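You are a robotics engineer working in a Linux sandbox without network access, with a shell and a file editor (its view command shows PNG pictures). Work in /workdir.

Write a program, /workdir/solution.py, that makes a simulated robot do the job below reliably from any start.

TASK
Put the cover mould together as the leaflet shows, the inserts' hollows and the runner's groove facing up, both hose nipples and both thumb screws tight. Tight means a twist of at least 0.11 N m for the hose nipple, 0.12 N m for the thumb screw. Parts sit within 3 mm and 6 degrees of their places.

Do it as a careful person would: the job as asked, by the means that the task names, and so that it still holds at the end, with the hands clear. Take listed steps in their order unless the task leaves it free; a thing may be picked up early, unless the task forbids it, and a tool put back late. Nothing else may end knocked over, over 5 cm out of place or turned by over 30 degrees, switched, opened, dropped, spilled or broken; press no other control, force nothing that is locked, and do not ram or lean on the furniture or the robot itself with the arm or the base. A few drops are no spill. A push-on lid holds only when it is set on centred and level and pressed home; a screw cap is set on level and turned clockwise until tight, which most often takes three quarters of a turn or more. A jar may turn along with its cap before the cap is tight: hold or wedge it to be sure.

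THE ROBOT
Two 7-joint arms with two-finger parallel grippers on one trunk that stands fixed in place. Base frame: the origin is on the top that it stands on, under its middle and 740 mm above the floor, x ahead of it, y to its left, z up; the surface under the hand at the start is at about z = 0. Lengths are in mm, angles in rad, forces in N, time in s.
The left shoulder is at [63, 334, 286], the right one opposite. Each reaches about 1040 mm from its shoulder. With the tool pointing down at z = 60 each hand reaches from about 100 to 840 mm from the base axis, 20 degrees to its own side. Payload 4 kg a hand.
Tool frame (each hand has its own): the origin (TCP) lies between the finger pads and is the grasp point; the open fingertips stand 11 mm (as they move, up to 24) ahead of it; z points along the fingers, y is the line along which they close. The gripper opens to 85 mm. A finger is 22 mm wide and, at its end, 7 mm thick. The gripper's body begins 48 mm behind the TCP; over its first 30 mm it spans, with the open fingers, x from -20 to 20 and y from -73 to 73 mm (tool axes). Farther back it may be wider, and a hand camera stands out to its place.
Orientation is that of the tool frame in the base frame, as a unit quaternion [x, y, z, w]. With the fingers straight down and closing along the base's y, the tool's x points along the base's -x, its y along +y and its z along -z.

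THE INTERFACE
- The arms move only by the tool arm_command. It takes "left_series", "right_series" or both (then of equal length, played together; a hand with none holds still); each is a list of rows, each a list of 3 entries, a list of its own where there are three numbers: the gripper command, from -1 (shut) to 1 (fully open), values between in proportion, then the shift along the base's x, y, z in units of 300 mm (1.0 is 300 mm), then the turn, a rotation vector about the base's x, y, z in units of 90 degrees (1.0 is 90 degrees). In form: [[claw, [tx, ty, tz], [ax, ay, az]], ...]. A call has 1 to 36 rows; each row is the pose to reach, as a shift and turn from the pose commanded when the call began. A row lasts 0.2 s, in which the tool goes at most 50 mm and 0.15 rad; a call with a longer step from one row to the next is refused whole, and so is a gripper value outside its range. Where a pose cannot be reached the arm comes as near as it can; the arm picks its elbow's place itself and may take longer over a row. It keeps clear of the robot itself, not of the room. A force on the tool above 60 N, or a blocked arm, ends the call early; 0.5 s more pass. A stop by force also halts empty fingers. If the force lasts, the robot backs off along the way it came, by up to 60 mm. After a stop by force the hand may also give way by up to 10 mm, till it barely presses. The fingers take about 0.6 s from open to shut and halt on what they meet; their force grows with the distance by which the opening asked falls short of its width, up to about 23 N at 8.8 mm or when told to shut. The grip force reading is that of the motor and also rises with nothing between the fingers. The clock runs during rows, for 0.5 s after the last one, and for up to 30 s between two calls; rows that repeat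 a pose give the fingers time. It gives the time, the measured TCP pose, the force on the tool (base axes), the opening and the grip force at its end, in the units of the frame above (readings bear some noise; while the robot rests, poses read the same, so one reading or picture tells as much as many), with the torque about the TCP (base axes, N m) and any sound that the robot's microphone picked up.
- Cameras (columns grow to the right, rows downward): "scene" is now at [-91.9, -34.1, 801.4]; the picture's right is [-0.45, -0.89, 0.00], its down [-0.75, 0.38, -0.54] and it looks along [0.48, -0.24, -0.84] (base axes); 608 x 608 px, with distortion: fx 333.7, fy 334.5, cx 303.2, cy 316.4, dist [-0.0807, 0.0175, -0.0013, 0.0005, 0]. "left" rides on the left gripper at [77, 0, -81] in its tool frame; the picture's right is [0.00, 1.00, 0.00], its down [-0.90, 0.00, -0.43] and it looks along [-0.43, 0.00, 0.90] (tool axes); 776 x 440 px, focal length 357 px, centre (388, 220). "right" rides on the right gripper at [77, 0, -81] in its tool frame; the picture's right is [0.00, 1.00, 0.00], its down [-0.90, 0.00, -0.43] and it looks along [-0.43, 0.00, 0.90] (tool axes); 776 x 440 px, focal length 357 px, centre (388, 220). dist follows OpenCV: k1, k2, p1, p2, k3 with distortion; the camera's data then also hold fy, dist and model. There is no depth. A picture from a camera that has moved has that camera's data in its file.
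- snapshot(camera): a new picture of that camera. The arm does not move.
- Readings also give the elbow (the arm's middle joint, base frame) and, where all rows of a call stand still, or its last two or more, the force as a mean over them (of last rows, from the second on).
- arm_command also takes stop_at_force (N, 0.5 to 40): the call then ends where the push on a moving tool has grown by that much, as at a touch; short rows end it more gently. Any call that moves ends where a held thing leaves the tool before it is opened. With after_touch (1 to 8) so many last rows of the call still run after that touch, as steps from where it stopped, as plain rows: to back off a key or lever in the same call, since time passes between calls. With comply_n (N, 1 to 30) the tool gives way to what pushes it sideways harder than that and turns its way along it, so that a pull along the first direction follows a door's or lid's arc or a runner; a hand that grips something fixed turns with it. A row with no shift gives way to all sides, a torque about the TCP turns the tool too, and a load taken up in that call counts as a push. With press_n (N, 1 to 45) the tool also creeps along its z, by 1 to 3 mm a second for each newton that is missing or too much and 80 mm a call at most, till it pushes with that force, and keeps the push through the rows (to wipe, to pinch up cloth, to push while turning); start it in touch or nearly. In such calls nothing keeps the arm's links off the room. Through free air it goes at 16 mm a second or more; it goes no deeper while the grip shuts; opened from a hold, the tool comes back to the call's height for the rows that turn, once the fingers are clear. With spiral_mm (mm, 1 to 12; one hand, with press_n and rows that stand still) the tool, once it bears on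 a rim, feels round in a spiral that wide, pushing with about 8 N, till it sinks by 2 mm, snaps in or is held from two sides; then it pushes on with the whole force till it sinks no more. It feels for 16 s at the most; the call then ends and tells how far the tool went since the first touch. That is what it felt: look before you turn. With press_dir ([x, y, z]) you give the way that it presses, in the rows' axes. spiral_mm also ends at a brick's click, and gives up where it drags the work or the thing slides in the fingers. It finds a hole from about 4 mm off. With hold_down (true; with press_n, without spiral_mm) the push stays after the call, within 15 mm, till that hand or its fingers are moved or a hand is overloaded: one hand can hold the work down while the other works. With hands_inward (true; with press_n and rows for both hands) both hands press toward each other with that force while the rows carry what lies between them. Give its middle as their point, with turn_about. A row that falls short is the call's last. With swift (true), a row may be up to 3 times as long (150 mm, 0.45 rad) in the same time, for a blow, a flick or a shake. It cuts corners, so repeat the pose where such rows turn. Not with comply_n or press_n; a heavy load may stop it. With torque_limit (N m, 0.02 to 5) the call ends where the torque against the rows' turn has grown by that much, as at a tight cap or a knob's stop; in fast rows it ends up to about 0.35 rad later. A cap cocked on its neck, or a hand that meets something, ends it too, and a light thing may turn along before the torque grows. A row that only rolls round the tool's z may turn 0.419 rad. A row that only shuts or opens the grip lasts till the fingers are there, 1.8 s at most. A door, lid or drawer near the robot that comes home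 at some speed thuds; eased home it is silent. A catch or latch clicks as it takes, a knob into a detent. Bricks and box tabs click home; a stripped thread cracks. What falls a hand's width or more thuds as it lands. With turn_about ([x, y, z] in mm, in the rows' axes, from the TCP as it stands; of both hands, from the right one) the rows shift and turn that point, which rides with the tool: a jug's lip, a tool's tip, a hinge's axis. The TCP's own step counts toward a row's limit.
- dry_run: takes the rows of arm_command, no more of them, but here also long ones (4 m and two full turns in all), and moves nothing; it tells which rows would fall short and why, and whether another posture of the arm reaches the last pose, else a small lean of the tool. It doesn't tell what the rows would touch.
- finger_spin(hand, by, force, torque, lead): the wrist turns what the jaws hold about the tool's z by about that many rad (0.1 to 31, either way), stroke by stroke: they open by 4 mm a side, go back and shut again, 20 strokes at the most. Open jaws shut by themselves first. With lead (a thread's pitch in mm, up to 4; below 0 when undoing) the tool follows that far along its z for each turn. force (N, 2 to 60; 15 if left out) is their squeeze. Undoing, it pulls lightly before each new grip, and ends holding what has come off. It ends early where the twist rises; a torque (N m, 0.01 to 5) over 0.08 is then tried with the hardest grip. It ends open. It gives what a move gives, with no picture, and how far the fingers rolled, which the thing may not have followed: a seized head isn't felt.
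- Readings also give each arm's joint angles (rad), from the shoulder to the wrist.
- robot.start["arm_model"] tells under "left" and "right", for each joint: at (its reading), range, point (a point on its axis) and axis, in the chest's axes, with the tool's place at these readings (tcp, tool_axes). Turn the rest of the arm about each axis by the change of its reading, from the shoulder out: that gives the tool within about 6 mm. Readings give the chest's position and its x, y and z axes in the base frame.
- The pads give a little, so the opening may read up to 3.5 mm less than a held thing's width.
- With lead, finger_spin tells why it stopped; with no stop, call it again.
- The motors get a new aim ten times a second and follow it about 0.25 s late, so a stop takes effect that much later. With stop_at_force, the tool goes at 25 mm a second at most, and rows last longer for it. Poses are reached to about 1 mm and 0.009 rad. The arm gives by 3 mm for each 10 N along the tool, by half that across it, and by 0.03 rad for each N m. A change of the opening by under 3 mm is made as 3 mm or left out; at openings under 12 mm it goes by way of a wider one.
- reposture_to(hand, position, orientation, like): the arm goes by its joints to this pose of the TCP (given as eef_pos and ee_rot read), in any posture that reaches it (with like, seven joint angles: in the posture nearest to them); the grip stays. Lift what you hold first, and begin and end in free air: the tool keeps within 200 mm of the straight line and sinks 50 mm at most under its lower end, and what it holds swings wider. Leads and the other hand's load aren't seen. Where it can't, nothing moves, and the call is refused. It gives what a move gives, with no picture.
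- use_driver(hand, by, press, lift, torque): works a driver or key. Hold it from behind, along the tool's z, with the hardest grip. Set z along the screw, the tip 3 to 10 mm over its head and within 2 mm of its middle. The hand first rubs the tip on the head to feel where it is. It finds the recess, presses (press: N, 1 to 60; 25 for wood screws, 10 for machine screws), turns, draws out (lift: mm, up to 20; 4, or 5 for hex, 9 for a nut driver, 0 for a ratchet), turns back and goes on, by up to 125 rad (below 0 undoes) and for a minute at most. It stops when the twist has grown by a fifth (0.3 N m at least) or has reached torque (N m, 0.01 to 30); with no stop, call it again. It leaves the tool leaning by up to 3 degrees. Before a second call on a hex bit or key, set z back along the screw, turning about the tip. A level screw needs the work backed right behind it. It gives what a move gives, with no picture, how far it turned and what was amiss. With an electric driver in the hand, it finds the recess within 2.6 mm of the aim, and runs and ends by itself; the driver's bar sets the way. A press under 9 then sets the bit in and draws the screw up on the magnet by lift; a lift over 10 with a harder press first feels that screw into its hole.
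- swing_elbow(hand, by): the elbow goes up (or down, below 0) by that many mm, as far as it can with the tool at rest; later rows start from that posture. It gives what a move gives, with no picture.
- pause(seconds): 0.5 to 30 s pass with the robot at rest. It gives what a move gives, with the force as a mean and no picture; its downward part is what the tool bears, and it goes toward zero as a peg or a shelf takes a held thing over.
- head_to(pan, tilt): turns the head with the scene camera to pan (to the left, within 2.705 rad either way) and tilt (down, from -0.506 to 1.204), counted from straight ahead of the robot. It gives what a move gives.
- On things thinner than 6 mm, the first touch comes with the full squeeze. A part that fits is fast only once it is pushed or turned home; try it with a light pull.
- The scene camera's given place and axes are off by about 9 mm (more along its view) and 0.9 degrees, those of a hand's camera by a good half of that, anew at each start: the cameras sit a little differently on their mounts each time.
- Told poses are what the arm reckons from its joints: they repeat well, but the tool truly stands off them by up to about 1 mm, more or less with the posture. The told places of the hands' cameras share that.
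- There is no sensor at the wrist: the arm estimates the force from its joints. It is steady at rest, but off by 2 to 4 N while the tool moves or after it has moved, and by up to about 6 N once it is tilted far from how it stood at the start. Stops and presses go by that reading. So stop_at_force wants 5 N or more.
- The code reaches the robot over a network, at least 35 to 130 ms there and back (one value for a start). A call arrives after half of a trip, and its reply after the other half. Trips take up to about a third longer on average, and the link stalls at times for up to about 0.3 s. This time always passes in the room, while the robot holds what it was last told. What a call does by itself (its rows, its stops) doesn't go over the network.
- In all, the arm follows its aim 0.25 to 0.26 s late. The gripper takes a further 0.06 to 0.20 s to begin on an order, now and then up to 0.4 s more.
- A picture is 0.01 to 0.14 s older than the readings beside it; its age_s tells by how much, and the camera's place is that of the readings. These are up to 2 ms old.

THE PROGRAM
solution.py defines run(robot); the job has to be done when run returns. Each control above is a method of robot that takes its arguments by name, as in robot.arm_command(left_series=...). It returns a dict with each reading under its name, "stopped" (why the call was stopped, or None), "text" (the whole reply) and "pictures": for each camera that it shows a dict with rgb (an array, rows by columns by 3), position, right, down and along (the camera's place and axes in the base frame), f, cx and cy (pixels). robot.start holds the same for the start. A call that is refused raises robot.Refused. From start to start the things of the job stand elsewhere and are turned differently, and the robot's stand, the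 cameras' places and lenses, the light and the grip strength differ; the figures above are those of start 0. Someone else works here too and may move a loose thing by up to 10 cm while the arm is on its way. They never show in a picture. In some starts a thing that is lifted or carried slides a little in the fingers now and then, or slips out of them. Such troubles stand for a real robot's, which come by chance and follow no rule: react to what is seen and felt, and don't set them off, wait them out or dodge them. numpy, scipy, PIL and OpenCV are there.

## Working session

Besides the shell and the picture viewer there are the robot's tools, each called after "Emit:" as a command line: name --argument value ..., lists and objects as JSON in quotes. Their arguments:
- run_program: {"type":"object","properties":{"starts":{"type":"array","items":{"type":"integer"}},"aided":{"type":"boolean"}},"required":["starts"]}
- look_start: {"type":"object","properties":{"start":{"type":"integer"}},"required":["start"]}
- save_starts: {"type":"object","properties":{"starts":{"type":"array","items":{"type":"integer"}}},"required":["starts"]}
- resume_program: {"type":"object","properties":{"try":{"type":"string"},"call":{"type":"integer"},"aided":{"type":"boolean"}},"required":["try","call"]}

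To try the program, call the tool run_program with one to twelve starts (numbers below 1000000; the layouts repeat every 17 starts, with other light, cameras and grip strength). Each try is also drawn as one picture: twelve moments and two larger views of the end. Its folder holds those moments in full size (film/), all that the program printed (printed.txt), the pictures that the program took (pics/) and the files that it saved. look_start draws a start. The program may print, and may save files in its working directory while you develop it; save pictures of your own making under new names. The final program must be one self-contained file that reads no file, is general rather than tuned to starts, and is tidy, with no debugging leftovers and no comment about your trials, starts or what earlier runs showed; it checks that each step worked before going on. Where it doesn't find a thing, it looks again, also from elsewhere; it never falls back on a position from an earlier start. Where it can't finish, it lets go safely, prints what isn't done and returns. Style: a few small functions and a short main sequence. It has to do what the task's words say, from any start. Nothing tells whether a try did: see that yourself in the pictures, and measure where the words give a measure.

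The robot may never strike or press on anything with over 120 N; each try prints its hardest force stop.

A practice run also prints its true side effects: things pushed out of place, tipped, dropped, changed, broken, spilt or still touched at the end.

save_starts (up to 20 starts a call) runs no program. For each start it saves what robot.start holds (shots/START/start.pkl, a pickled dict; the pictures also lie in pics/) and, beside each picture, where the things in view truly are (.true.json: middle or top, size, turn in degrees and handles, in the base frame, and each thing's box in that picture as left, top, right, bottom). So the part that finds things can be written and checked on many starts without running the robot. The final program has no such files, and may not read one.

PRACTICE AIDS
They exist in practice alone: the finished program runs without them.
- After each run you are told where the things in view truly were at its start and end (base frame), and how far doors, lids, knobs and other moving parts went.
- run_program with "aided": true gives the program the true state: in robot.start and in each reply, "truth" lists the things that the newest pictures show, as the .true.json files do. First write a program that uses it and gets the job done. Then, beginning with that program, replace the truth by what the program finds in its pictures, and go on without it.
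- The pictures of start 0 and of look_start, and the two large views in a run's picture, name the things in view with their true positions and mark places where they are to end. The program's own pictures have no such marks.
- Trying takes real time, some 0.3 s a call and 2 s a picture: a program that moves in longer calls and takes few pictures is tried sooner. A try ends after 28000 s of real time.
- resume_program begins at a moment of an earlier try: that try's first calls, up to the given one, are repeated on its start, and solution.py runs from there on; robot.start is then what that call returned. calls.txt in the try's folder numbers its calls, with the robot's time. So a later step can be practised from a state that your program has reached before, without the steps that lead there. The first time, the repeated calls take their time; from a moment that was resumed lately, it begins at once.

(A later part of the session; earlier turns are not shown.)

```bash
cd /workdir/dev; cat src/f_plan.py src/g_work.py
```

```text
# ---------------------------------------------------------------- planning

# The heights between which the fingers may hold each part so that it can still go home.
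HOLDS = {RUNNER: (18, 30), INSERT: (18, 30), NIPPLE: (7.5, 18.3), PILLAR: (36, 57), PLATE: (8, 20),
         BUSH: (8, 18), SPRUE: (20, 29), RING: (0, 10), SCREW: (17.7, 29)}
HOVER = 48


@dataclass(eq=False)
class Grip:
    cost: float
    width: float
    T: np.ndarray  # the tool in the part's frame
    short: float  # how far the fingers keep the part from going home


@dataclass(eq=False)
class Move:
    arm: Arm
    part: Thing
    grip: Grip
    opening: float
    take: np.ndarray  # the turn about its own axis at which the part is taken
    goal: np.ndarray  # the part's pose at the end


def symmetries(shape):
    return [pose(yaw=a) for a in np.arange(0, 2 * PI, PI / 12 if shape.round else PI)]


def grips(shape):
    """The ways to hold a part, the simplest first. The hand leans about its closing line only."""
    low, high = HOLDS[shape]
    _, _, _, a, b, _, r = max((s for s in shape.solids if abs(s[2] - low - 3) < s[5]), key=lambda s: s[3])
    sides = [0] if shape.round else np.arange(0, PI, PI / 8 if r else PI / 2)
    leans = [(lean, 6 * (lean > 0.2), 0) for lean in (0, 0.1, 0.2, 0.3, 0.45, 0.6)]
    leans += product((0.8, 1.0), (6, 3, 0, -3), (0, 3, 6))
    found = []
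    for side, (lean, shift, short), s, flip in product(sides, leans, SIDES, (0, 1)):
        z = low + 1.2 + (11 - shift) * np.sin(lean) - short
        if high - z > 4.4 and (lean or s > 0):
            width = 2 * (a if side else b)
            middle = pose((0, 0, (low + high) / 2))
            T = middle @ pose(roll=PI * flip) @ inv(middle) @ pose((0, 0, z), side, PI + s * lean)
            cost = lean + short / 20 - (high - z) / 100 + width / 500 + flip
            found.append(Grip(cost, width, T @ pose((s * shift, 0, -fingertip(width))), short))
    return sorted(found, key=lambda grip: grip.cost)


def rough_grips(part):
    """Ways to hold a part from above however it lies, only to take it elsewhere on the mat."""
    x, y, _ = min(part.T[:3, :3].T[::-1], key=lambda axis: abs(axis[2]) > 0.9)
    across = np.array(list(product((-7, 0, 7), np.arange(-45, 45, 0.5), (-3, -8))))
    solids, found = Solids([part]), []
    for yaw, lean, shift, z in product((0, PI / 2, PI, -PI / 2), (0, -0.3, 0.3, -0.6, 0.6),
                                       (0, -6, 6, -11, 11, -22, 22), (-5, -2, 2, 7)):
        tips = pose(part.middle + (0, 0, z), np.arctan2(y, x) + yaw) @ pose((shift, 0, 0), pitch=PI + lean)
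        inside = across[solids.gap(placed(tips, across)) < 0, 1]
        if len(inside) > 30 and np.ptp(inside) < 78 and (z < 0 or yaw % PI or not part.shape.round):
            width = np.ptp(inside) + 0.5
            tool = tips @ pose((0, (inside.min() + inside.max()) / 2, -fingertip(width)))
            cost = abs(lean) + abs(shift) / 40 + z / 40 + width / 300
            found.append(Grip(cost, width, inv(part.T) @ tool, 0))
    return sorted(found, key=lambda grip: grip.cost)


def ways_to(arm, room, T, shape, grip, opening):
    """The turns of a part at T with which an arm can grip it: (cost, turn, posture)."""
    found, hand = [], hand_balls(opening)
    for twist in symmetries(shape):
        tool = T @ twist @ grip.T
        corners = placed(tool, [(11 * s, 0, fingertip(grip.width)) for s in SIDES])
        if tool[2, 2] < -0.5 and abs(tool[2, 1]) < 0.6 and corners[:, 2].min() > 0.7:
            q = arm.reach(room, [raised(tool, HOVER), tool], hand)
            if q is not None:
                near = max(0, 15 - room.spare(placed_balls(tool, hand[hand[:, 3] > 10])).min())
                over = max(0, -tool[1, 3] * np.sign(arm.links.shoulder[1]) - 150)
                found.append((0.1 * near + over / 50 + 20 * abs(tool[2, 1]) + abs(q[2]) + 0.1 * q[6] ** 2, twist, q))
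    return found


def plan(bench, parts, goals, choice):
    """The simplest move, with a choice of grips, that takes one of the parts to one of the goals."""
    shape, best, least = parts[0].shape, None, np.inf
    rooms = {(arm, part): bench.room(arm, part) for arm in bench.arms for part in parts}
    for grip, ((arm, part), room) in product(choice, rooms.items()):
        fixed = 10 * grip.cost + 2 * (arm is not bench.active) + 2 * (arm not in bench.calibrated)
        fixed += sum(1.5 + 3 * np.allclose(grip.T, move.grip.T)
                     for move in bench.tried if move.arm is arm and move.part is part)
        if fixed >= least:
            continue
        for gap in (14, 7):
            opening = min(grip.width + gap, 85)
            takes = ways_to(arm, room, part.T, shape, grip, opening)
            if takes:
                break
        for goal in goals if takes else ():
            puts = ways_to(arm, room, raised(goal, grip.short), shape, grip, grip.width + 8)
            for (a, take, p), (b, put, q) in product(takes, puts):
                eye = goal @ put @ grip.T @ MOUNT
                cost = (fixed + a + b + (gap < 10) + apart(eye, bench.base.T) / 80
                        + 0.3 * np.abs(p - q).max() + 0.15 * np.abs(p - arm.q).max())
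                if cost < least:
                    best, least = Move(arm, part, grip, opening, take, goal @ put), cost
    return best


def free_spots(bench, shape):
    """Spots on the mat with room all round, the best first."""
    things = Solids(bench.known() + bench.body[1:] + bench.bounds)
    grid = np.array(list(product(range(-160, 161, 20), range(-340, 341, 20), [15])))
    spots = placed(bench.base.T, grid)
    room = np.minimum(things.gap(spots) - shape.radius, 50)
    reach = np.min([norm((spots - arm.links.shoulder)[:, :2], axis=1) for arm in bench.arms], axis=0)
    found = []
    for k in np.argsort(0.05 * norm(grid, axis=1) - room - 0.3 * reach.clip(0, 300)):
        T = pose((*spots[k, :2], 0))
        if room[k] > 5 and all(apart(T, other) > 120 for other in found):
            found.append(T)
    return found[:6]


def halts(spot, rest):
    return [spot @ pose(yaw=k * PI / 4) @ rest for k in range(8)]


def detour(bench, part, goal):
    """A move that lays a part elsewhere on the mat, if possible so that it can go on to goal."""
    shape, any_move = part.shape, None
    ways = [(rest, grips(shape)) for rest in shape.rests[:2] if rest[2, :3] @ part.T[2, :3] > -0.5]
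    ways.append((shape.resting(part.T), rough_grips(part)))
    for (rest, choice), spot in product(ways, free_spots(bench, shape)):
        goals = halts(spot, rest)
        while goals and (move := plan(bench, [part], goals, choice)):
            if plan(bench, [Thing(shape, move.goal)], [goal], grips(shape)):
                return move
            any_move = any_move or move
            goals = [T for T in goals if not any(np.allclose(T @ s, move.goal) for s in symmetries(shape))]
    return any_move


# ---------------------------------------------------------------- handling

@dataclass(eq=False)
class Seat:
    shape: Shape
    host: Shape  # what its place is measured from
    spot: np.ndarray  # the part's pose in the host's frame
    depth: float  # how far above its place the part meets the first rim
    pitch: float = 0.0  # of its thread
    thread: float = 0.0  # how far it has to be screwed down


SEATS = (
    [Seat(RUNNER, BASE, pose((0, 0, 12)), 18)]
    + [Seat(INSERT, BASE, pose((*p, 12)), 18) for p in POCKETS]
    + [Seat(NIPPLE, BASE, pose((*p, 22.6)), 7.4, 1.25, 3.75) for p in PORTS]
    + [Seat(PILLAR, BASE, pose((*p, 12)), 18) for p in CORNERS]
    + [Seat(PLATE, BASE, pose((0, 0, 42)), 30)]
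    + [Seat(BUSH, PLATE, pose((*p, 0)), 30) for p in CORNERS]
    + [Seat(SPRUE, PLATE, pose(), 20), Seat(RING, PLATE, pose((0, 0, 20)), 10)]
    + [Seat(SCREW, RING, pose((*p, -4.2)), 14.2, 0.8, 4) for p in TAPS])
COVERS = {RUNNER: PLATE, INSERT: PLATE, PILLAR: PLATE, PLATE: BUSH, SPRUE: RING, RING: SCREW}
FIRM, TIGHT = 0.2, 0.125  # N m: the twist aimed at, and the least that will do if the pads slip
STROKE = 2.5


def host_of(bench, seat):
    return next(thing for thing in bench.mould if thing.shape is seat.host)


def host_in(views, bench, seat, *hiding):
    """The pose of a seat's host as some views show it, or as it is known if they show too little."""
    host = host_of(bench, seat)
    seen = best_fit([host], views, bench.known(host) + list(hiding), 3)
    print('  host', d6(host.T, seen.T)[[0, 1, 5]], round(seen.score, 2), round(seen.evidence))  #D
    return seen.T if seen.score > 0.4 and seen.evidence > 15 else host.T


def take(bench, move):
    """Picks a part up, after a last look at it and its neighbours."""
    arm, part, grip = move.arm, move.part, move.grip
    bench.tried.append(move)
    bench.use(arm)
    arm.opening = move.opening
    bench.approach(arm, part.T @ move.take @ grip.T, HOVER)
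    view = arm.view()
    seen = best_fit([part], [view], bench.known(part), 8)
    print('  pre', d6(part.T, seen.T), round(seen.score, 2))  #D
    if seen.score < 0.4:
        bench.loose.remove(part)
        bench.mistaken.append(part)
        raise Trouble(f"the {part.shape.name} is no longer where it was")
    part.T = seen.T @ move.take
    tool = part.T @ grip.T
    bench.update([view], 0.5)
    if bench.room(arm, part).spare(placed_balls(tool, arm.hand())).min() < -2:
        raise Trouble(f"something is in the way at the {part.shape.name}")
    arm.lower(tool)
    arm.grip(0)
    bench.loose = [thing for thing in bench.loose if thing is not part]
    if abs(arm.width - grip.width) > 3:
        raise Trouble(f"the grip on the {part.shape.name} reads {arm.width:.0f} mm")
    held = inv(grip.T)
    held[[0, 2], 3] = (inv(arm.T) @ part.T)[[0, 2], 3] - (0, 0.4)
    arm.held = Thing(part.shape, held)
    arm.rise(HOVER)


def in_hand(arm, view):
    """The held part as a view shows it; it may have slid between the pads."""
    held = Thing(arm.held.shape, view.tool @ arm.held.T)
    firm = fit(held, [view], [], frame=view.tool)
    pads = view.tool @ pose((0, 0, fingertip(arm.width) - 5))
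    tried = [Thing(held.shape, pads @ pose((0, 0, z), pitch=a) @ inv(pads) @ held.T)
             for z, a in product(range(-6, 13, 3), np.arange(-8, 9) * 0.08)]
    tried = sorted((slid(t, [view], [], 6) for t in tried), key=lambda t: -t.score)
    loose = max((fit(t, [view], [], (X, Y, Z, PITCH), (6, 4, 3, 2, 2, 1.5), view.tool)
                 for t in [firm] + tried[:6]), key=lambda t: t.score - norm(t.middle - held.middle) / 100)
    print('  hand', *[(step_between(arm.held.T @ pose(held.shape.middle), inv(view.tool) @ g.T @ pose(held.shape.middle))[[0, 2, 4]] * [1, 1, 57.3], round(float(g.score), 2)) for g in (firm, loose)], arm.width, [(placed(inv(view.tool), c) - placed(arm.held.T, held.shape.middle), t) for c, y, t in TRUE(held.shape, held.T)])  #D
    alike = norm(loose.middle - firm.middle) < 2 and norm(step_between(firm.T, loose.T)[3:]) < 0.025
    if firm.score > 0.4 and (alike or firm.score > 0.85 * loose.score):
        return firm
    if loose.score < 0.45:
        raise Trouble(f"the {held.shape.name} can't be made out in the fingers")
    print('  SLID')  #D
    arm.held.T = inv(view.tool) @ loose.T
    return loose


def push_home(arm, home, feel):
    """Presses the held part down, feeling round where it bears on a rim; gives the height left."""
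    for force, options in [(8, {})] + [(15, {"spiral_mm": 2.5})] * 2 * feel:
        arm.press(force, arm.T[2, 3] - home[2, 3], **options)
        print('  pressed', options, step_between(home, arm.T) * [1, 1, 1, 57, 57, 57], arm.force, arm.width)  #D
        if arm.width < 3:
            raise Trouble(f"the {arm.held.shape.name} has left the fingers")
        if arm.T[2, 3] - home[2, 3] < 1.7:
            break
    return arm.T[2, 3] - home[2, 3]


def let_go(arm):
    arm.grip(arm.width + 8)
    arm.held = None
    arm.rise(HOVER)


def put(bench, move, seat):
    """Carries the held part to its seat, aims by one picture of both, and pushes it in."""
    arm, spot = move.arm, inv(host_of(bench, seat).T) @ move.goal
    short = max(move.grip.short, seat.thread)
    bench.approach(arm, move.goal @ inv(arm.held.T), seat.depth + 20)
    for _ in range(3):
        view = arm.view()
        part = in_hand(arm, view)
        home = host_in([view], bench, seat, part) @ spot @ inv(part.T) @ view.tool
        if bench.room(arm).spare(placed_balls(raised(home, short), hand_balls(arm.width))).min() < -4:
            raise Trouble(f"the {seat.shape.name} has slid too far in the fingers")
        if norm(step_between(arm.aim, home)[3:]) > 0.06:
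            bench.approach(arm, home, seat.depth + 20)
            continue
        above = raised(home, seat.depth + 2)
        arm.glide(line(arm.aim, above, 5) + [above])
        if push_home(arm, raised(home, short), seat.shape is not PLATE) < np.clip(seat.depth / 3, 2, 5):
            bench.filled[seat] = Thing(seat.shape, raised(move.goal, seat.thread))
            return let_go(arm)
        arm.glide(line(arm.aim, raised(home, seat.depth + 20), 5))
    raise Trouble(f"the {seat.shape.name} doesn't go in")


def set_down(bench, arm, goals):
    """Sets the held part on the mat, at the first of some poses that the arm can reach."""
    shape, grip = arm.held.shape, Grip(0, arm.width, inv(arm.held.T), 0)
    for goal in goals:
        ways = ways_to(arm, bench.room(arm), goal, shape, grip, arm.width + 8)
        for _, twist, _ in sorted(ways, key=lambda way: way[0])[:2]:
            tool = goal @ twist @ grip.T
            if arm.travel(bench.room(arm), raised(tool, 25), 25):
                arm.rows(line(arm.aim, raised(tool, -2), 4), stop_at_force=5)
                return let_go(arm)
    raise Trouble(f"there is no place to set the {shape.name} down")


# ---------------------------------------------------------------- checking

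def check(bench, seat, views):
    """Makes sure that a part sits in its seat; where the views leave a doubt, it is examined."""
    part = bench.filled[seat]
    others, place = bench.known(part), host_in(views, bench, seat) @ seat.spot
    for height in np.unique(np.linspace(0, seat.thread, 3)):
        seen = best_fit([Thing(seat.shape, raised(place, height))], views, others, 3)
        print('  seat', height, d6(place, seen.T)[[0, 1, 5]], round(seen.score, 2), TRUE(seat.shape, place))  #D
        if seen.score > 0.45 and sits(right_way_up(seen, views, others), raised(place, height), 1.3):
            part.T = seen.T
            return
    examine(bench, seat)


def sits(part, place, within):
    turned = 0 if part.shape.round else abs(np.sin(heading(inv(place) @ part.T)))
    return (norm(part.middle - placed(place, part.shape.middle)) < within
            and np.hypot(np.arccos(min(part.T[2, 2], 1)), turned) < 0.12)


def examine(bench, seat):
    """How high a part stands in its seat, by three close views; if it's out of place, the seat is vacant."""
    part, top = bench.filled[seat], (0, 0, seat.shape.height)
    views = bench.look_round(placed(part.T, top), 130 + seat.shape.radius)
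    others, place = bench.known(part), host_in(views, bench, seat) @ seat.spot
    askew = [Thing(seat.shape, stepped(place, (0, 0, z, a, b, 0)))
             for z in np.arange(0, seat.depth + 4, 4) for a, b in product((0, -0.2, 0.2), repeat=2)]
    seen = right_way_up(best_fit(askew, views, others, 6, range(6)), views, others)
    height = seen.middle[2] - placed(place, seat.shape.middle)[2]
    print('  examined', seat.shape.name, d6(place, seen.T), round(seen.score, 2), TRUE(seat.shape, place))  #D
    if seen.score > 0.35 and sits(seen, raised(place, np.clip(height, 0, seat.thread)), 3):
        part.T = pose((*seen.middle[:2], part.T[2, 3]), heading(seen.T))
        return height
    del bench.filled[seat]
    bench.add(seen if seen.score > 0.55 else None, views)
    raise Trouble(f"the {seat.shape.name} doesn't sit in its place")


def inspect(bench):
    """Looks round the mould, and examines the uncovered parts that don't seem to be as they were."""
    views = bench.look_round(placed(bench.base.T, (0, 0, 40)), 250)
    for seat, part in list(bench.filled.items()):
        if not seat.thread and all(t.shape is not COVERS.get(seat.shape) for t in bench.mould):
            seen = fit(part, views, bench.known(part))
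            print('  inspect', seat.shape.name, '%.1f %.2f %d' % (apart(seen.T, part.T), seen.score, seen.sight))  #D
            if seen.sight > 60 and (seen.score < 0.4 or not sits(seen, part.T, 2.5)):
                examine(bench, seat)


# ---------------------------------------------------------------- tightening

def turning_pose(bench, shape, place):
    """The arm and its pose, as upright as can be, in which it can roll round a threaded part."""
    width = grips(shape)[0].width
    hand = hand_balls(width + 12)
    for lean, arm in product(np.arange(0, 0.25, 0.03), sorted(bench.arms, key=lambda a: a is not bench.active)):
        point = placed(place, (0, 0, HOLDS[shape][0] + 5 + 15 * lean))
        x, y, _ = point - arm.links.shoulder
        frame, room, ways = pose(point, np.arctan2(y, x), lean), bench.room(arm), []
        for yaw in np.arange(0, 2 * PI, PI / 8):
            tool = frame @ pose(yaw=yaw, pitch=PI) @ pose((0, 0, 4 - fingertip(width)))
            stroke = [tool @ pose(yaw=a) for a in np.arange(-0.2, STROKE + 0.5, 0.2)]
            q = arm.reach(room, [raised(tool, HOVER), tool], hand)
            path = q is not None and arm.links.follow(q, stroke)
            if path and room.lets_pass([arm.links.balls(posture, hand) for posture in path]):
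                ways.append((abs(q[2]) + abs(q[6] + path[-1][6]), tool))
        if ways:
            return arm, min(ways, key=lambda way: way[0])[1]
    raise Trouble(f"neither hand can turn the {shape.name}")


def screw_down(arm, tool, seat):
    """Turns a part stroke by stroke till it has twice taken the twist; gives how far down that led."""
    strokes = int(2 * PI * seat.thread / seat.pitch / STROKE) + 5
    turned, twists = 0.0, 0
    for by, torque in [(STROKE, FIRM)] * strokes + [(0.4, TIGHT)] * 4:
        reply = arm.call("finger_spin", tool, hand=arm.name, by=by, force=60, torque=torque, lead=seat.pitch)
        turned += reply["fingers rolled"]
        twists += "twist" in (reply["stopped"] or "")
        arm.grip(arm.opening)
        arm.glide(line(arm.aim, tool))
        if twists == 2:
            print('  spun', round(turned, 2), torque)  #D
            return seat.pitch * turned / (2 * PI)
    return None


def tighten(bench, seat):
    """Screws a part tight; if that takes too few turns, it has to be seen to be down."""
    host = host_of(bench, seat)
    arm, tool = turning_pose(bench, seat.shape, host.T @ seat.spot)
    print('  turning', arm.name, 'lean %.2f' % np.arccos(-tool[2, 2]))  #D
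    spot = inv(host.T) @ raised(tool, 1.5)
    bench.use(arm)
    arm.opening = grips(seat.shape)[0].width + 12
    bench.approach(arm, tool, HOVER)
    tool = host_in([arm.view()], bench, seat) @ spot
    arm.lower(tool)
    sunk = screw_down(arm, tool, seat)
    arm.rise(HOVER)
    if sunk is not None and sunk > 0.8 * seat.thread:
        check(bench, seat, [arm.view()])
    elif examine(bench, seat) > 0.75 * seat.thread:
        bench.loose.append(bench.filled.pop(seat))
        raise Trouble(f"the {seat.shape.name} hasn't caught its thread")
    elif sunk is None:
        raise Trouble(f"the {seat.shape.name} doesn't get tight")
    bench.tight.append(seat)


# ---------------------------------------------------------------- the job

def locate(bench, shape):
    """The loose parts of a shape, or those that lie on the mould; if none is known, they are sought."""
    hides = [placed(t.T, (0, y, 0)) for t in bench.known() if t.shape in (BASE, PLATE, RACK) for y in (-50, 50)]
    seeks = [(bench.survey, None), *((bench.search, p) for p in hides), (bench.survey, 1.6), (bench.survey, -1.6)]
    while not (parts := [thing for thing in bench.loose if thing.shape is shape]):
        if bench.sought >= len(seeks):
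            raise Trouble(f"no {shape.name} is to be seen")
        seek, where = seeks[bench.sought]
        bench.sought += 1
        print('  seek', shape.name, where, [(t['centre'], t['tilt']) for t in SPY.seen.get(shape.name, [])])  #D
        seek(where)
    mould, bench.sought = Solids(bench.mould), 0
    return [t for t in parts if mould.gap(placed(t.T, shape.hull[:, :3])).min() < 2] or parts


def fill(bench, seat):
    """Takes a part to a seat, first laying it down another way if it can't go there as it lies."""
    goal = host_of(bench, seat).T @ seat.spot
    for _ in range(4):
        parts = locate(bench, seat.shape)
        direct = plan(bench, parts, [goal], grips(seat.shape))
        move = direct or next(filter(None, (detour(bench, part, goal) for part in parts)), None)
        if not move:
            break
        print('==' if direct else '=>', seat.shape.name, move.arm.name, move.part.middle, move.part.T[2, 2].round(1), 'lean %.2f' % np.arccos(-move.grip.T[2, 2]), 'w', move.grip.width, '#', SPY.n)  #D
        take(bench, move)
        if direct:
            put(bench, move, seat)
            return check(bench, seat, [move.arm.view()])
        set_down(bench, move.arm, [move.goal])
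        bench.search(move.goal[:3, 3])
    raise Trouble(f"the {seat.shape.name} can't be taken to its place as it lies")


def get_ready(bench):
    """Finds the mould base and the parts round it, as far as that hasn't been done."""
    if not bench.base:
        bench.find_mould()
    if not bench.loose and not bench.filled:
        bench.use(min(bench.arms, key=lambda arm: norm(arm.links.shoulder - bench.base.middle)))
        bench.survey()
        print('missing', [s.name for s in bench.missing()], [(t.shape.name, t.middle.round(), round(float(t.score), 2)) for t in bench.loose if t.score < .45 or not t.upright], '#', SPY.n)  #D
    bench.use(bench.active)


def assemble(bench):
    for seat in SEATS:
        if seat not in bench.filled:
            if seat.shape is PLATE:
                inspect(bench)
            fill(bench, seat)
        if seat.thread and seat not in bench.tight:
            tighten(bench, seat)
    inspect(bench)


def free_hand(bench):
    """Sets down what the hand at work holds, or opens it, and lifts it clear."""
    arm = bench.active
    if arm.held and arm.width > 3:
        shape = arm.held.shape
        rests = shape.rests + [raised(shape.resting(arm.T @ arm.held.T), z) for z in (0, 10)]
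        set_down(bench, arm, [T for rest in rests for spot in free_spots(bench, shape) for T in halts(spot, rest)])
    arm.held = None
    if arm.opening == 0:
        arm.grip(arm.width + 10)
    arm.travel(bench.room(arm), raised(arm.aim, max(140 - arm.aim[2, 3], 0)))


def recover(bench):
    """Frees the hand after a step that went wrong, and looks at what lies there now."""
    free_hand(bench)
    bench.search(placed(bench.active.T, (0, 0, 20)))
    inspect(bench)


def attempt(bench, *steps):
    """Runs some steps and tells whether they worked."""
    try:
        for step in steps:
            step(bench)
    except Trouble as trouble:
        print("Setback:", trouble)
        print('TROUBLE', bench.active.T[:3, 3], bench.active.width, '#', SPY.n)  #D
        return False
    return True


def report(bench):
    for seat in SEATS:
        if seat not in bench.filled:
            print(f"Not done: a {seat.shape.name} is not in its place.")
        elif seat.thread and seat not in bench.tight:
            print(f"Not done: a {seat.shape.name} is not tight.")


def run(robot):
    bench, setbacks = Bench(robot), []
    done = attempt(bench, get_ready, assemble)
    while not done and len(setbacks) < 25 and setbacks.count(len(bench.filled)) < 6:
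        setbacks.append(len(bench.filled))
        done = attempt(bench, get_ready, recover, assemble)
    if bench.active:
        attempt(bench, free_hand, Bench.park)
    report(bench)
```

```bash
cd /workdir/dev; cat src/spy.py build.sh sim.py h.py; cat o2; ps aux | grep python
```

```text
# ---- dev only
import pickle, time, traceback
np.set_printoptions(precision=2, suppress=True, linewidth=170)
import builtins, re
_log = []
def print(*a):
    t = ' '.join(str(x) for x in a)
    for p, q in [(r"the (right|left) tool went since the first touch:", ''), (r"stopped in row \d+ \((right|left) hand\): ", ''), ('it sank and bears again, or is held from two sides', 'SANK'), ('; the commanded pose is now the measured one', ''), (r", 'press_dir': \[0, 0, -1\]", ''), (r'(?<=\S) +', ' '), (r"\{'hand.*?\}", ''), ('the twist at the wrist rose to the torque asked for', 'TWIST'), ('the force on the tool changed.*tool got', 'TOUCH'), (r'-?\b0\.(?=[ \]])', '0'), ('array', '')]: t = re.sub(p, q, t)
    _log.append(t)
def d6(a, b): return step_between(pose(), inv(a) @ b) * [1, 1, 1, 57.3, 57.3, 57.3]
def DBG(g, f):
    f = sorted(f, key=lambda t: -t.score)
    if f and (.25 < f[0].score < .5 or f[0].score > .3 and not f[0].upright): print('   ?', g.spot[:2].round(), int(g.area), [(t.shape.name + ('' if t.upright else '*'), round(float(t.score), 2)) for t in f[:3]])
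def TRUE(shape, T): return [(t['centre'], t['yaw'], t['tilt']) for t in SPY.truth or [] if t['name'] == shape.name and norm(T[:2, 3] - t['centre'][:2]) < 18]
DROP = {'*': 0}; SALT = 0; CLEAN = 0
class Spy:
    def __init__(s, r): s.r = r; s.start = r.start; s.Refused = r.Refused; s.t = 0; s.n = 0; s.last = dict(r.start); s.shots = []; s.calls = []; s.seen = {}; s.truth = []
    chance = None; armed = False; done = ()
    def inject(s, k):
        key = next(a for a in k if 'series' in a); rows = k[key]; h = key[:-7]; w = s.last[h + '_gripper_width']
        s.chance = s.chance or np.random.default_rng(int(abs(sum(s.start['left_eef_pos'])) * 10) + SALT)
        if rows[-1][0] > -1: s.armed = True
        who = [f.name for f in traceback.extract_stack()]; name = next((l.split()[1][0] + l.split()[2] for l in _log[::-1] if l[:2] == '=='), '')
        if rows[-1][0] == -1 and len(rows) > 4 and len(k) == 1 and s.armed and 'put' in who and 'travel' in who:
            s.armed = False
            if int(abs(sum(s.start['left_eef_pos'])) * 10) % 10 >= CLEAN and s.chance.random() < DROP.get(name, DROP['*']) and name not in s.done:
                s.done += (name,); i = int(len(rows) * s.chance.uniform(.4, .85)); o = (w + 10) / 42.5 - 1
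                s.r.arm_command(**{key: rows[:i] + [[o] + r[1:] for r in rows[i:i + 4]]}); print('DROP', name, i, len(rows))
                return dict(s.r.arm_command(**{key: [[o, [0, 0, .1], [0, 0, 0]]] * 3 + [[-1, [0, 0, .1], [0, 0, 0]]] * 4}), stopped='the held thing left the tool')
    def __getattr__(s, n):
        def f(**k):
            s.n += 1; r = s.inject(k) if n == 'arm_command' else None
            r = r or getattr(s.r, n)(**k)
            if n == 'snapshot':
                h = k['camera']; p = dict(r['pictures'][h], tp=np.array(s.last[h + '_eef_pos']), w=s.last[h + '_gripper_width'], hand=h, n=s.n, truth=r.get('truth'))
                p['png'] = cv2.imencode('.png', p.pop('rgb'))[1]; s.shots.append(p); s.truth = r.get('truth')
                for t in s.truth or []: s.seen[t['name']] = [u for u in s.truth if u['name'] == t['name']]
            if 't' in r and n != 'snapshot':
                s.calls.append((s.n, n, k, {a: b for a, b in r.items() if a not in ('pictures', 'text', 'truth')})); s.last.update(r)
                extra = [l for l in r['text'].split('\n') if not l.startswith(('hardest press', 'stops so far', 'strokes', 't:', 'left_', 'right_', 'chest', 'head', 'truth', 'right joints', 'left joints'))]
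                if (extra or r['stopped']) and not (n == 'finger_spin' and not r['stopped']): print('   #%d' % s.n, n, {a: b for a, b in k.items() if 'series' not in a and a not in ('like','position','orientation')}, '%.1fs' % (r['t'] - s.t), extra)
                s.t = r['t']
            return r
        return f
_view, _init = Arm.view, Bench.__init__
def _ini(b, r): _init(b, r); SPY.bench = b
def _vw(a):
    import sys
    v = _view(a); b = SPY.bench; L = lambda ts: [(t.shape.name, t.T.copy()) for t in ts if t]
    _states[SPY.n] = dict(who=sys._getframe(1).f_code.co_name, fix=a.camera.fix.copy(), mould=L(b.mould), loose=L(b.loose), bounds=L(b.bounds), held=L([a.held]), q=[x.q for x in b.arms]); return v
_states = {}; Arm.view, Bench.__init__ = _vw, _ini
_run = run
def run(robot):
    global SPY
    SPY = Spy(robot)
    try:
        _run(SPY)
    except Exception:
        print(traceback.format_exc()); builtins.print(traceback.format_exc()[-150:])
    print('robot time', SPY.t, 'calls', SPY.n, 'pictures', len(SPY.shots), 'cpu', round(time.process_time()))
    builtins.print('; '.join(l[:70] for l in _log if l.startswith('robot time')), [l for l in _log if l.startswith('Not done')][:1])
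    open('log.txt', 'w').write('\n'.join(_log) + '\n')
    pickle.dump({k: v for k, v in robot.start.items() if k != 'pictures'}, open('start.pkl', 'wb'))
    pickle.dump(SPY.calls, open('calls.pkl', 'wb'))
    pickle.dump(_states, open('states.pkl', 'wb'))
    pickle.dump(SPY.shots, open('shots.pkl', 'wb'))
cd /workdir/dev/src
cat a_shapes.py b_view.py c_arm.py d_find.py e_bench.py f_plan.py g_work.py > ../all.py
if [ "$1" = final ]; then grep -v '#D$' ../all.py > /workdir/solution.py; else cat ../all.py $1 spy.py > /workdir/solution.py; fi
[ -n "$DROP" ] && sed -i "s/^DROP = .*/DROP = $DROP/" /workdir/solution.py
python3 -c "exec(open('/workdir/solution.py').read())"
"""logic/planner test: kinematic robot, perfect perception. sim.py seed... (seed>=100: parts shuffled, >=200: toppled too)"""
from h import *
import builtins, traceback
SH={s.name:s for s in KIT}
def world(seed):
    s=seed%17; rng=np.random.default_rng(seed); base=baseof(s); B=base.T
    W=[Thing(RACK,B@pose((-15.5,-268,0)))]
    bounds=[Thing(WALL,B@pose((0,-417,0),yaw=-PI/2)),Thing(WALL,pose((0,1300,0),yaw=PI/2)),Thing(WALL,B@pose((436,0,0))),Thing(LEAFLET,B@pose((237,0,0),pitch=-LEAFLET_SLOPE)),Thing(LEAFLET,B@pose((237,780,0),pitch=-LEAFLET_SLOPE))]
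    for t in truth(s):
        if t['name'] in SH and (seed<100 or t['name'] in('top plate','guide pillar')):
            sh=SH[t['name']]; W.append(Thing(sh,pose(t['centre'],np.radians(t['yaw']+90))@pose(-sh.middle)))
    body=[Thing(MAST,pose()),Thing(ARM_FOOT,pose((63,334,0))),Thing(ARM_FOOT,pose((63,-334,0)))]
    for sh in KIT:
        while sum(t.shape is sh for t in W)<KIT[sh]:
            y=rng.uniform(-40,395) if sh in(RUNNER,INSERT) else rng.uniform(-395,40)
            rest=sh.rests[rng.integers(len(sh.rests)) if seed>=200 and rng.random()<.5 else 0]
            t=Thing(sh,B@pose((rng.uniform(-260,260),y,0),rng.uniform(0,7))@rest)
            if t.middle[0]>0 and Solids(W+[base]+bounds+body).gap(placed(t.T,sh.hull[:,:3])).min()>12: W.append(t)
    return base,bounds,W,body
class SimRobot(Fake):
    def __init__(s,seed):
        super().__init__(seed%17,S); s.base,s.bounds,s.W,s.body=world(seed); s.held={}; s.worst=99; s.sw=0
    def T(s,h): return s.L[h].forward(s.q[h])[0]
    def head_to(s,**k): pass
    def after(s,h):
        if h in s.held: t,rel,w=s.held[h]; t.T=s.T(h)@rel; s.st[h+'_gripper_width']=w
        b=s.L[h].balls(s.q[h],hand_balls(s.st[h+'_gripper_width'])); s.worst=min(s.worst,(Solids(s.bounds).gap(b[:,:3])-b[:,3])[b[:,3]>10].min()); s.sw=max(s.sw,abs(s.q[h][2]))
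        if s.worst<0 and '-d' in sys.argv: raise ValueError(str((s.q[h],s.T(h)[:3,3])))
        return s.upd(h)
    def reposture_to(s,hand,**k): super().reposture_to(hand,**k); return s.after(hand)
    def finger_spin(s,hand,**k):
        T=s.T(hand); t=min(s.W,key=lambda t:norm(t.middle-placed(T,(0,0,20)))+99*(t.shape not in(NIPPLE,SCREW))); z=22.6 if t.shape is NIPPLE else 57.6
        t.T[2,3]=max(z,t.T[2,3]-k['lead']*k['by']/6.28); al=s.L[hand].excess; s.L[hand].excess=lambda q:0*q; s.q[hand]=s.L[hand].follow(s.q[hand],[T@pose(yaw=a) for a in np.linspace(0,k['by'],20)])[-1]; s.L[hand].excess=al; s.st['t']+=60
        return dict(s.after(hand),stopped='twist' if t.T[2,3]==z else None,text='fingers rolled: 1.0',**{'fingers rolled':k['by']})
    def arm_command(s,left_series=None,right_series=None,**k):
        h='left' if left_series else 'right'; rows=left_series or right_series; w0=s.st[h+'_gripper_width']
        if 'press_n' in k and h in s.held:
            t=s.held[h][0]; z={RUNNER:12,INSERT:12,NIPPLE:26,PILLAR:12,PLATE:42,BUSH:42,SPRUE:42,RING:62,SCREW:61.6}[t.shape]; rows=[[-1,[0,0,(z-t.T[2,3])/300],[0,0,0]]]
        super().arm_command(**{h+'_series':rows}); T=s.T(h)
        if rows[-1][0]==-1 and h not in s.held and w0>5:
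            p=placed(T,[(0,0,18)]); t=min(s.W,key=lambda t:Solids([t]).gap(p)[0]+norm(t.middle-p)/10); l=placed(inv(T)@t.T,t.shape.hull[:,:3])
            s.held[h]=(t,inv(T)@t.T,44 if t.shape is PLATE else np.ptp(l[:,1]))
        if rows[-1][0]>-1: s.held.pop(h,None)
        return s.after(h)
class SimView(View):
    def __init__(s,arm):
        s.camera,s.f,s.centre,s.tool,s.size=arm.camera,357,np.array([388.,220]),arm.T,np.array([776,440]); o=arm.width
        s.fingers=[Thing(FINGER,s.tool@pose(yaw=a)@pose((0,o/2,fingertip(o)))) for a in(0,PI)]; s.mat=None
    @property
    def colours(s):
        if s.mat is None:
            px=np.dstack(np.meshgrid(*(np.arange(1.5,n,4) for n in s.size))); fl=s.ground(px.reshape(-1,2),.5)
            m=~Solids(RB.W+RB.bounds+RB.body+[RB.base]+s.fingers).hide(fl,s.eye)&(fl[:,0]>-60); s.mat=np.kron(m.reshape(px.shape[:2]),np.ones((4,4),bool))
        return dict(mat=s.mat)
def sfit(thing,views,others,free=(),*a,**k):
    t=min([t for t in RB.W+[RB.base] if t.shape is thing.shape],key=lambda t:norm(t.middle-thing.middle))
    if norm(t.middle-thing.middle)>10 or not views or t.T[:3,2]@thing.T[:3,2]<.99: return Thing(thing.shape,thing.T)
    if t.shape is BASE: return Thing(BASE,t.T,.9,100)
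    return Thing(t.shape,stepped(thing.T,t.middle-thing.middle),.9,100)
S.fit=sfit; S.slid=lambda t,v,o,s:sfit(t,v,o); S.Arm.view=lambda a:SimView(a)
S.find_base=lambda v:Thing(BASE,RB.base.T) if v.shows(placed(RB.base.T,[(0,135,31),(0,-135,31)]),[]).all() else None
S.align=lambda m,v,o:Thing(m.shape,m.T,.9,100); S.comb=lambda *a:None; S.right_way_up=lambda t,*a:t
def notice(b,views,shapes,least):
    for t in RB.W:
        if t.shape in shapes and t.shape in b.missing() and all(k.shape is not t.shape or norm(k.middle-t.middle)>8 for k in b.known()) and showing(views,t.middle,b.bounds+b.body) and t not in [h[0] for h in RB.held.values()]: b.loose.append(Thing(t.shape,t.T.copy(),.9,100))
S.Bench.notice=notice
V='-v' in sys.argv
import signal
def alarm(*a): raise TimeoutError
signal.signal(signal.SIGALRM,alarm)
_tr=S.Arm.travel
def tr(a,room,goal,*k):
    t=time.time(); q=a.q; ok=_tr(a,room,goal,*k)
    if not ok: S.print('NOWAY',a.name,q,a.T[:3,3],goal[:3,3],'%.1f'%(time.time()-t))
    if not ok and '-d' in sys.argv:
        L=a.links; P=Pilot(L,a.hand(),room); start=a.aim
        def why(path):
            if not path: return 'X'
            B=np.array([L.balls(x,a.hand()) for x in path]); sp=room.spare(B); i,j=np.unravel_index(sp.argmin(),sp.shape)
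            return 'ok' if sp.min()>-3 else '%d@%d/%d b%d%s'%(sp.min(),i,len(B),j,'S' if room.solids.gap(B[i,j,None,:3])[0]-1.15*B[i,j,3]<-3 else 'A')
        print('to',goal[:3,3],'other',room.other[8,:3].round())
        for lift in LIFTS[::2]:
            level=min(start[2,3],goal[2,3])+lift; top,over=(raised(T,max(level-T[2,3],0)) for T in(start,goal)); po=L.posture(over,0); ri=L.follow(q,[start]+line(start,top))
            print('  ',lift,'rise',why(ri),po is not None and ('fall',why(L.follow(po,[over]+line(over,goal))),'beyond',bool(L.follow(po,[over]+line(over,raised(goal,-sum(k))))),ri and why(sweep(ri[-1],po))))
        raise TimeoutError
    return ok
S.Arm.travel=tr
for seed in [int(a) for a in sys.argv[1:] if a[0]!='-']:
    RB=SimRobot(seed); log=[]; S.print=lambda *a:(log.append(' '.join(map(str,a))),V and str(a[0])[0]!=' ' and builtins.print(*a)); t0=time.time()
    signal.alarm(100 if V else 250)
    try: S._run(RB)
    except Exception: log.append('TROUBLE '+' '.join(f'{f.name}:{f.lineno}' for f in traceback.extract_tb(sys.exc_info()[2]))+' File '+repr(sys.exc_info()[1]))
    print(seed,'t %d'%RB.st['t'],'cpu %d'%(time.time()-t0),'rep',RB.nrep,'left',sum(' left ' in l for l in log if l[:2]=='=='),'wall %d'%RB.worst,'swivel %.1f'%RB.sw,sum(l[:2]=='=>' for l in log),'NOTDONE',sum(l[:8]=='Not done' for l in log),[l[:130] if 'File' not in l else l for l in log if l[0] not in ' =' and not l.startswith(('calib','missing []'))][:2],flush=True)
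"""offline harness: loads the dev build"""
import sys,types,json,time,numpy as np
from fake import Fake
from u import *
S=types.ModuleType('S'); sys.modules['S']=S; exec(open('/workdir/dev/all.py').read()+open('/workdir/dev/src/spy.py').read(),S.__dict__); del S.print
globals().update({k:v for k,v in S.__dict__.items() if k[0]!='_'})
S.SPY=types.SimpleNamespace(truth=[],n=0,seen={})
def truth(s): return json.load(open(f'/workdir/shots/{s%17}/pics/000_scene.true.json'))['things']
def baseof(s):
    pil=[t['centre'] for t in truth(s) if t['name']=='guide pillar'][0]; return Thing(BASE,pose((pil[0]-10,pil[1]+193,0)))
def setup(run,n=16):
    s=int(run.split('start')[1]); P=load(run); b=Bench(Fake(s%17,S)); cams={a.name:a.camera for a in b.arms}
    def mk(p):
        if 'rgb' not in p: p['rgb']=cv2.imdecode(p['png'],1)
        v=View(p,p['tp'],p['w'],cams[p['hand']]); v.n=p.get('n'); v.truth=p.get('truth'); return v
    V=[mk(p) for p in P[:n]]
    base=baseof(s)
    for _ in 'ab': base=align(base,[v for v in V if v.camera is cams['right']][:6],[])
    b.base=base; b.bounds=find_bounds(V,base,b.free)
    return b,V,lambda n:mk(next(p for p in P if p['n']>=n))
def show(v,things,box=None,s=1,others=()):
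    im=v.rgb.clip(0,255).astype('u1')
    if box is not None: im=zoom(im,*box,s)
    for t in things:
        u=v.edges_of(t,[o for o in others if o is not t])[1]
        if box is not None: u=(u-box[:2]+box[2])*s+(s-1)/2
        for a in u: cv2.circle(im,tuple(int(round(k*16)) for k in a),8,(255,0,255),-1,cv2.LINE_AA,4)
    return im
SH={s.name:s for s in [*KIT,BASE,WALL,LEAFLET,NEIGHBOURS]}
def states(run,who=None):
    """(view, state) for each picture of a replayed run"""
    st=pickle.load(open(f'/workdir/runs/{run}/states.pkl','rb')); greys={'left':[],'right':[]}
    for p in load(run):
        s=st.get(p['n'])
        if s and (not who or s['who'] in who or p['n'] in who or len(greys[p['hand']])<4):
            c=Camera(); c.greys=greys[p['hand']]; c.fix=s['fix']; p['rgb']=cv2.imdecode(p['png'],1); v=View(p,p['tp'],p['w'],c); v.n=p['n']; v.truth=p.get('truth') or []; v.w=p['w']; del p['rgb']
            if not who or s['who'] in who or p['n'] in who: yield v,types.SimpleNamespace(who=s['who'],**{k:[Thing(SH[n],T) for n,T in s[k] if n in SH] for k in('mould','loose','held','bounds')})
9 t 3494 cpu 51 rep 74 left 1 wall 7 swivel 0.7 0 NOTDONE 0 ['NOWAY left [-1.4  -0.09  0.    1.84  0.    1.39  0.  ] [105.79 595.97 340.  ] [366.19 -20.   253.83] 0.7', 'NOWAY left [-1.4  -0.09  0.    1.84  0.    1.39  0.  ] [105.79 595.97 340.  ] [361.15 -45.33 253.83] 0.3']
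10 t 3532 cpu 53 rep 80 left 4 wall 7 swivel 1.2 0 NOTDONE 0 ['NOWAY left [-1.4  -0.09  0.    1.84  0.    1.39  0.01] [105.99 596.07 340.  ] [366.19 -20.   253.83] 0.7', 'NOWAY left [-1.4  -0.09  0.    1.84  0.    1.39  0.01] [105.99 596.07 340.  ] [361.15 -45.33 253.83] 0.3']
11 t 3520 cpu 56 rep 81 left 5 wall 6 swivel 0.7 0 NOTDONE 0 ['NOWAY left [-1.4  -0.09  0.    1.84  0.    1.39  0.01] [105.79 595.87 340.  ] [366.19 -20.   253.83] 0.6', 'NOWAY left [-1.4  -0.09  0.    1.84  0.    1.39  0.01] [105.79 595.87 340.  ] [361.15 -45.33 253.83] 0.3']
12 t 3562 cpu 65 rep 89 left 1 wall 14 swivel 0.7 0 NOTDONE 0 ['NOWAY right [-0.19  0.05  0.36  1.74 -0.02  1.35 -2.58] [ 346.42 -497.3   327.63] [ 359.48 -309.48  413.93] 1.2', 'NOWAY left [-1.4  -0.09  0.    1.84  0.    1.4   0.01] [105.79 596.07 340.  ] [ 361.15 -194.67  253.83] 0.7']
13 t 3524 cpu 55 rep 93 left 9 wall 7 swivel 1.6 0 NOTDONE 0 ['NOWAY left [-1.4  -0.09  0.    1.84  0.    1.39  0.  ] [106.09 596.27 340.  ] [366.19 -20.   253.83] 0.7', 'NOWAY left [-1.4  -0.09  0.    1.84  0.    1.39  0.  ] [106.09 596.27 340.  ] [361.15 -45.33 253.83] 0.3']
14 t 3576 cpu 69 rep 96 left 2 wall 14 swivel 0.8 0 NOTDONE 0 ['NOWAY right [ 0.19  0.18  0.76  1.67 -0.13  1.34 -2.55] [ 397.16 -485.53  317.02] [ 359.48 -309.48  413.93] 1.3', 'NOWAY left [-1.4  -0.09  0.    1.84  0.    1.39  0.01] [105.99 595.97 340.  ] [ 361.15 -194.67  253.83] 0.6']
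15 t 3483 cpu 26 rep 77 left 0 wall 17 swivel 0.7 0 NOTDONE 0 []
agent     5925  0.0  0.0   4320  2652 ?        S    10:06   0:00 grep python
```

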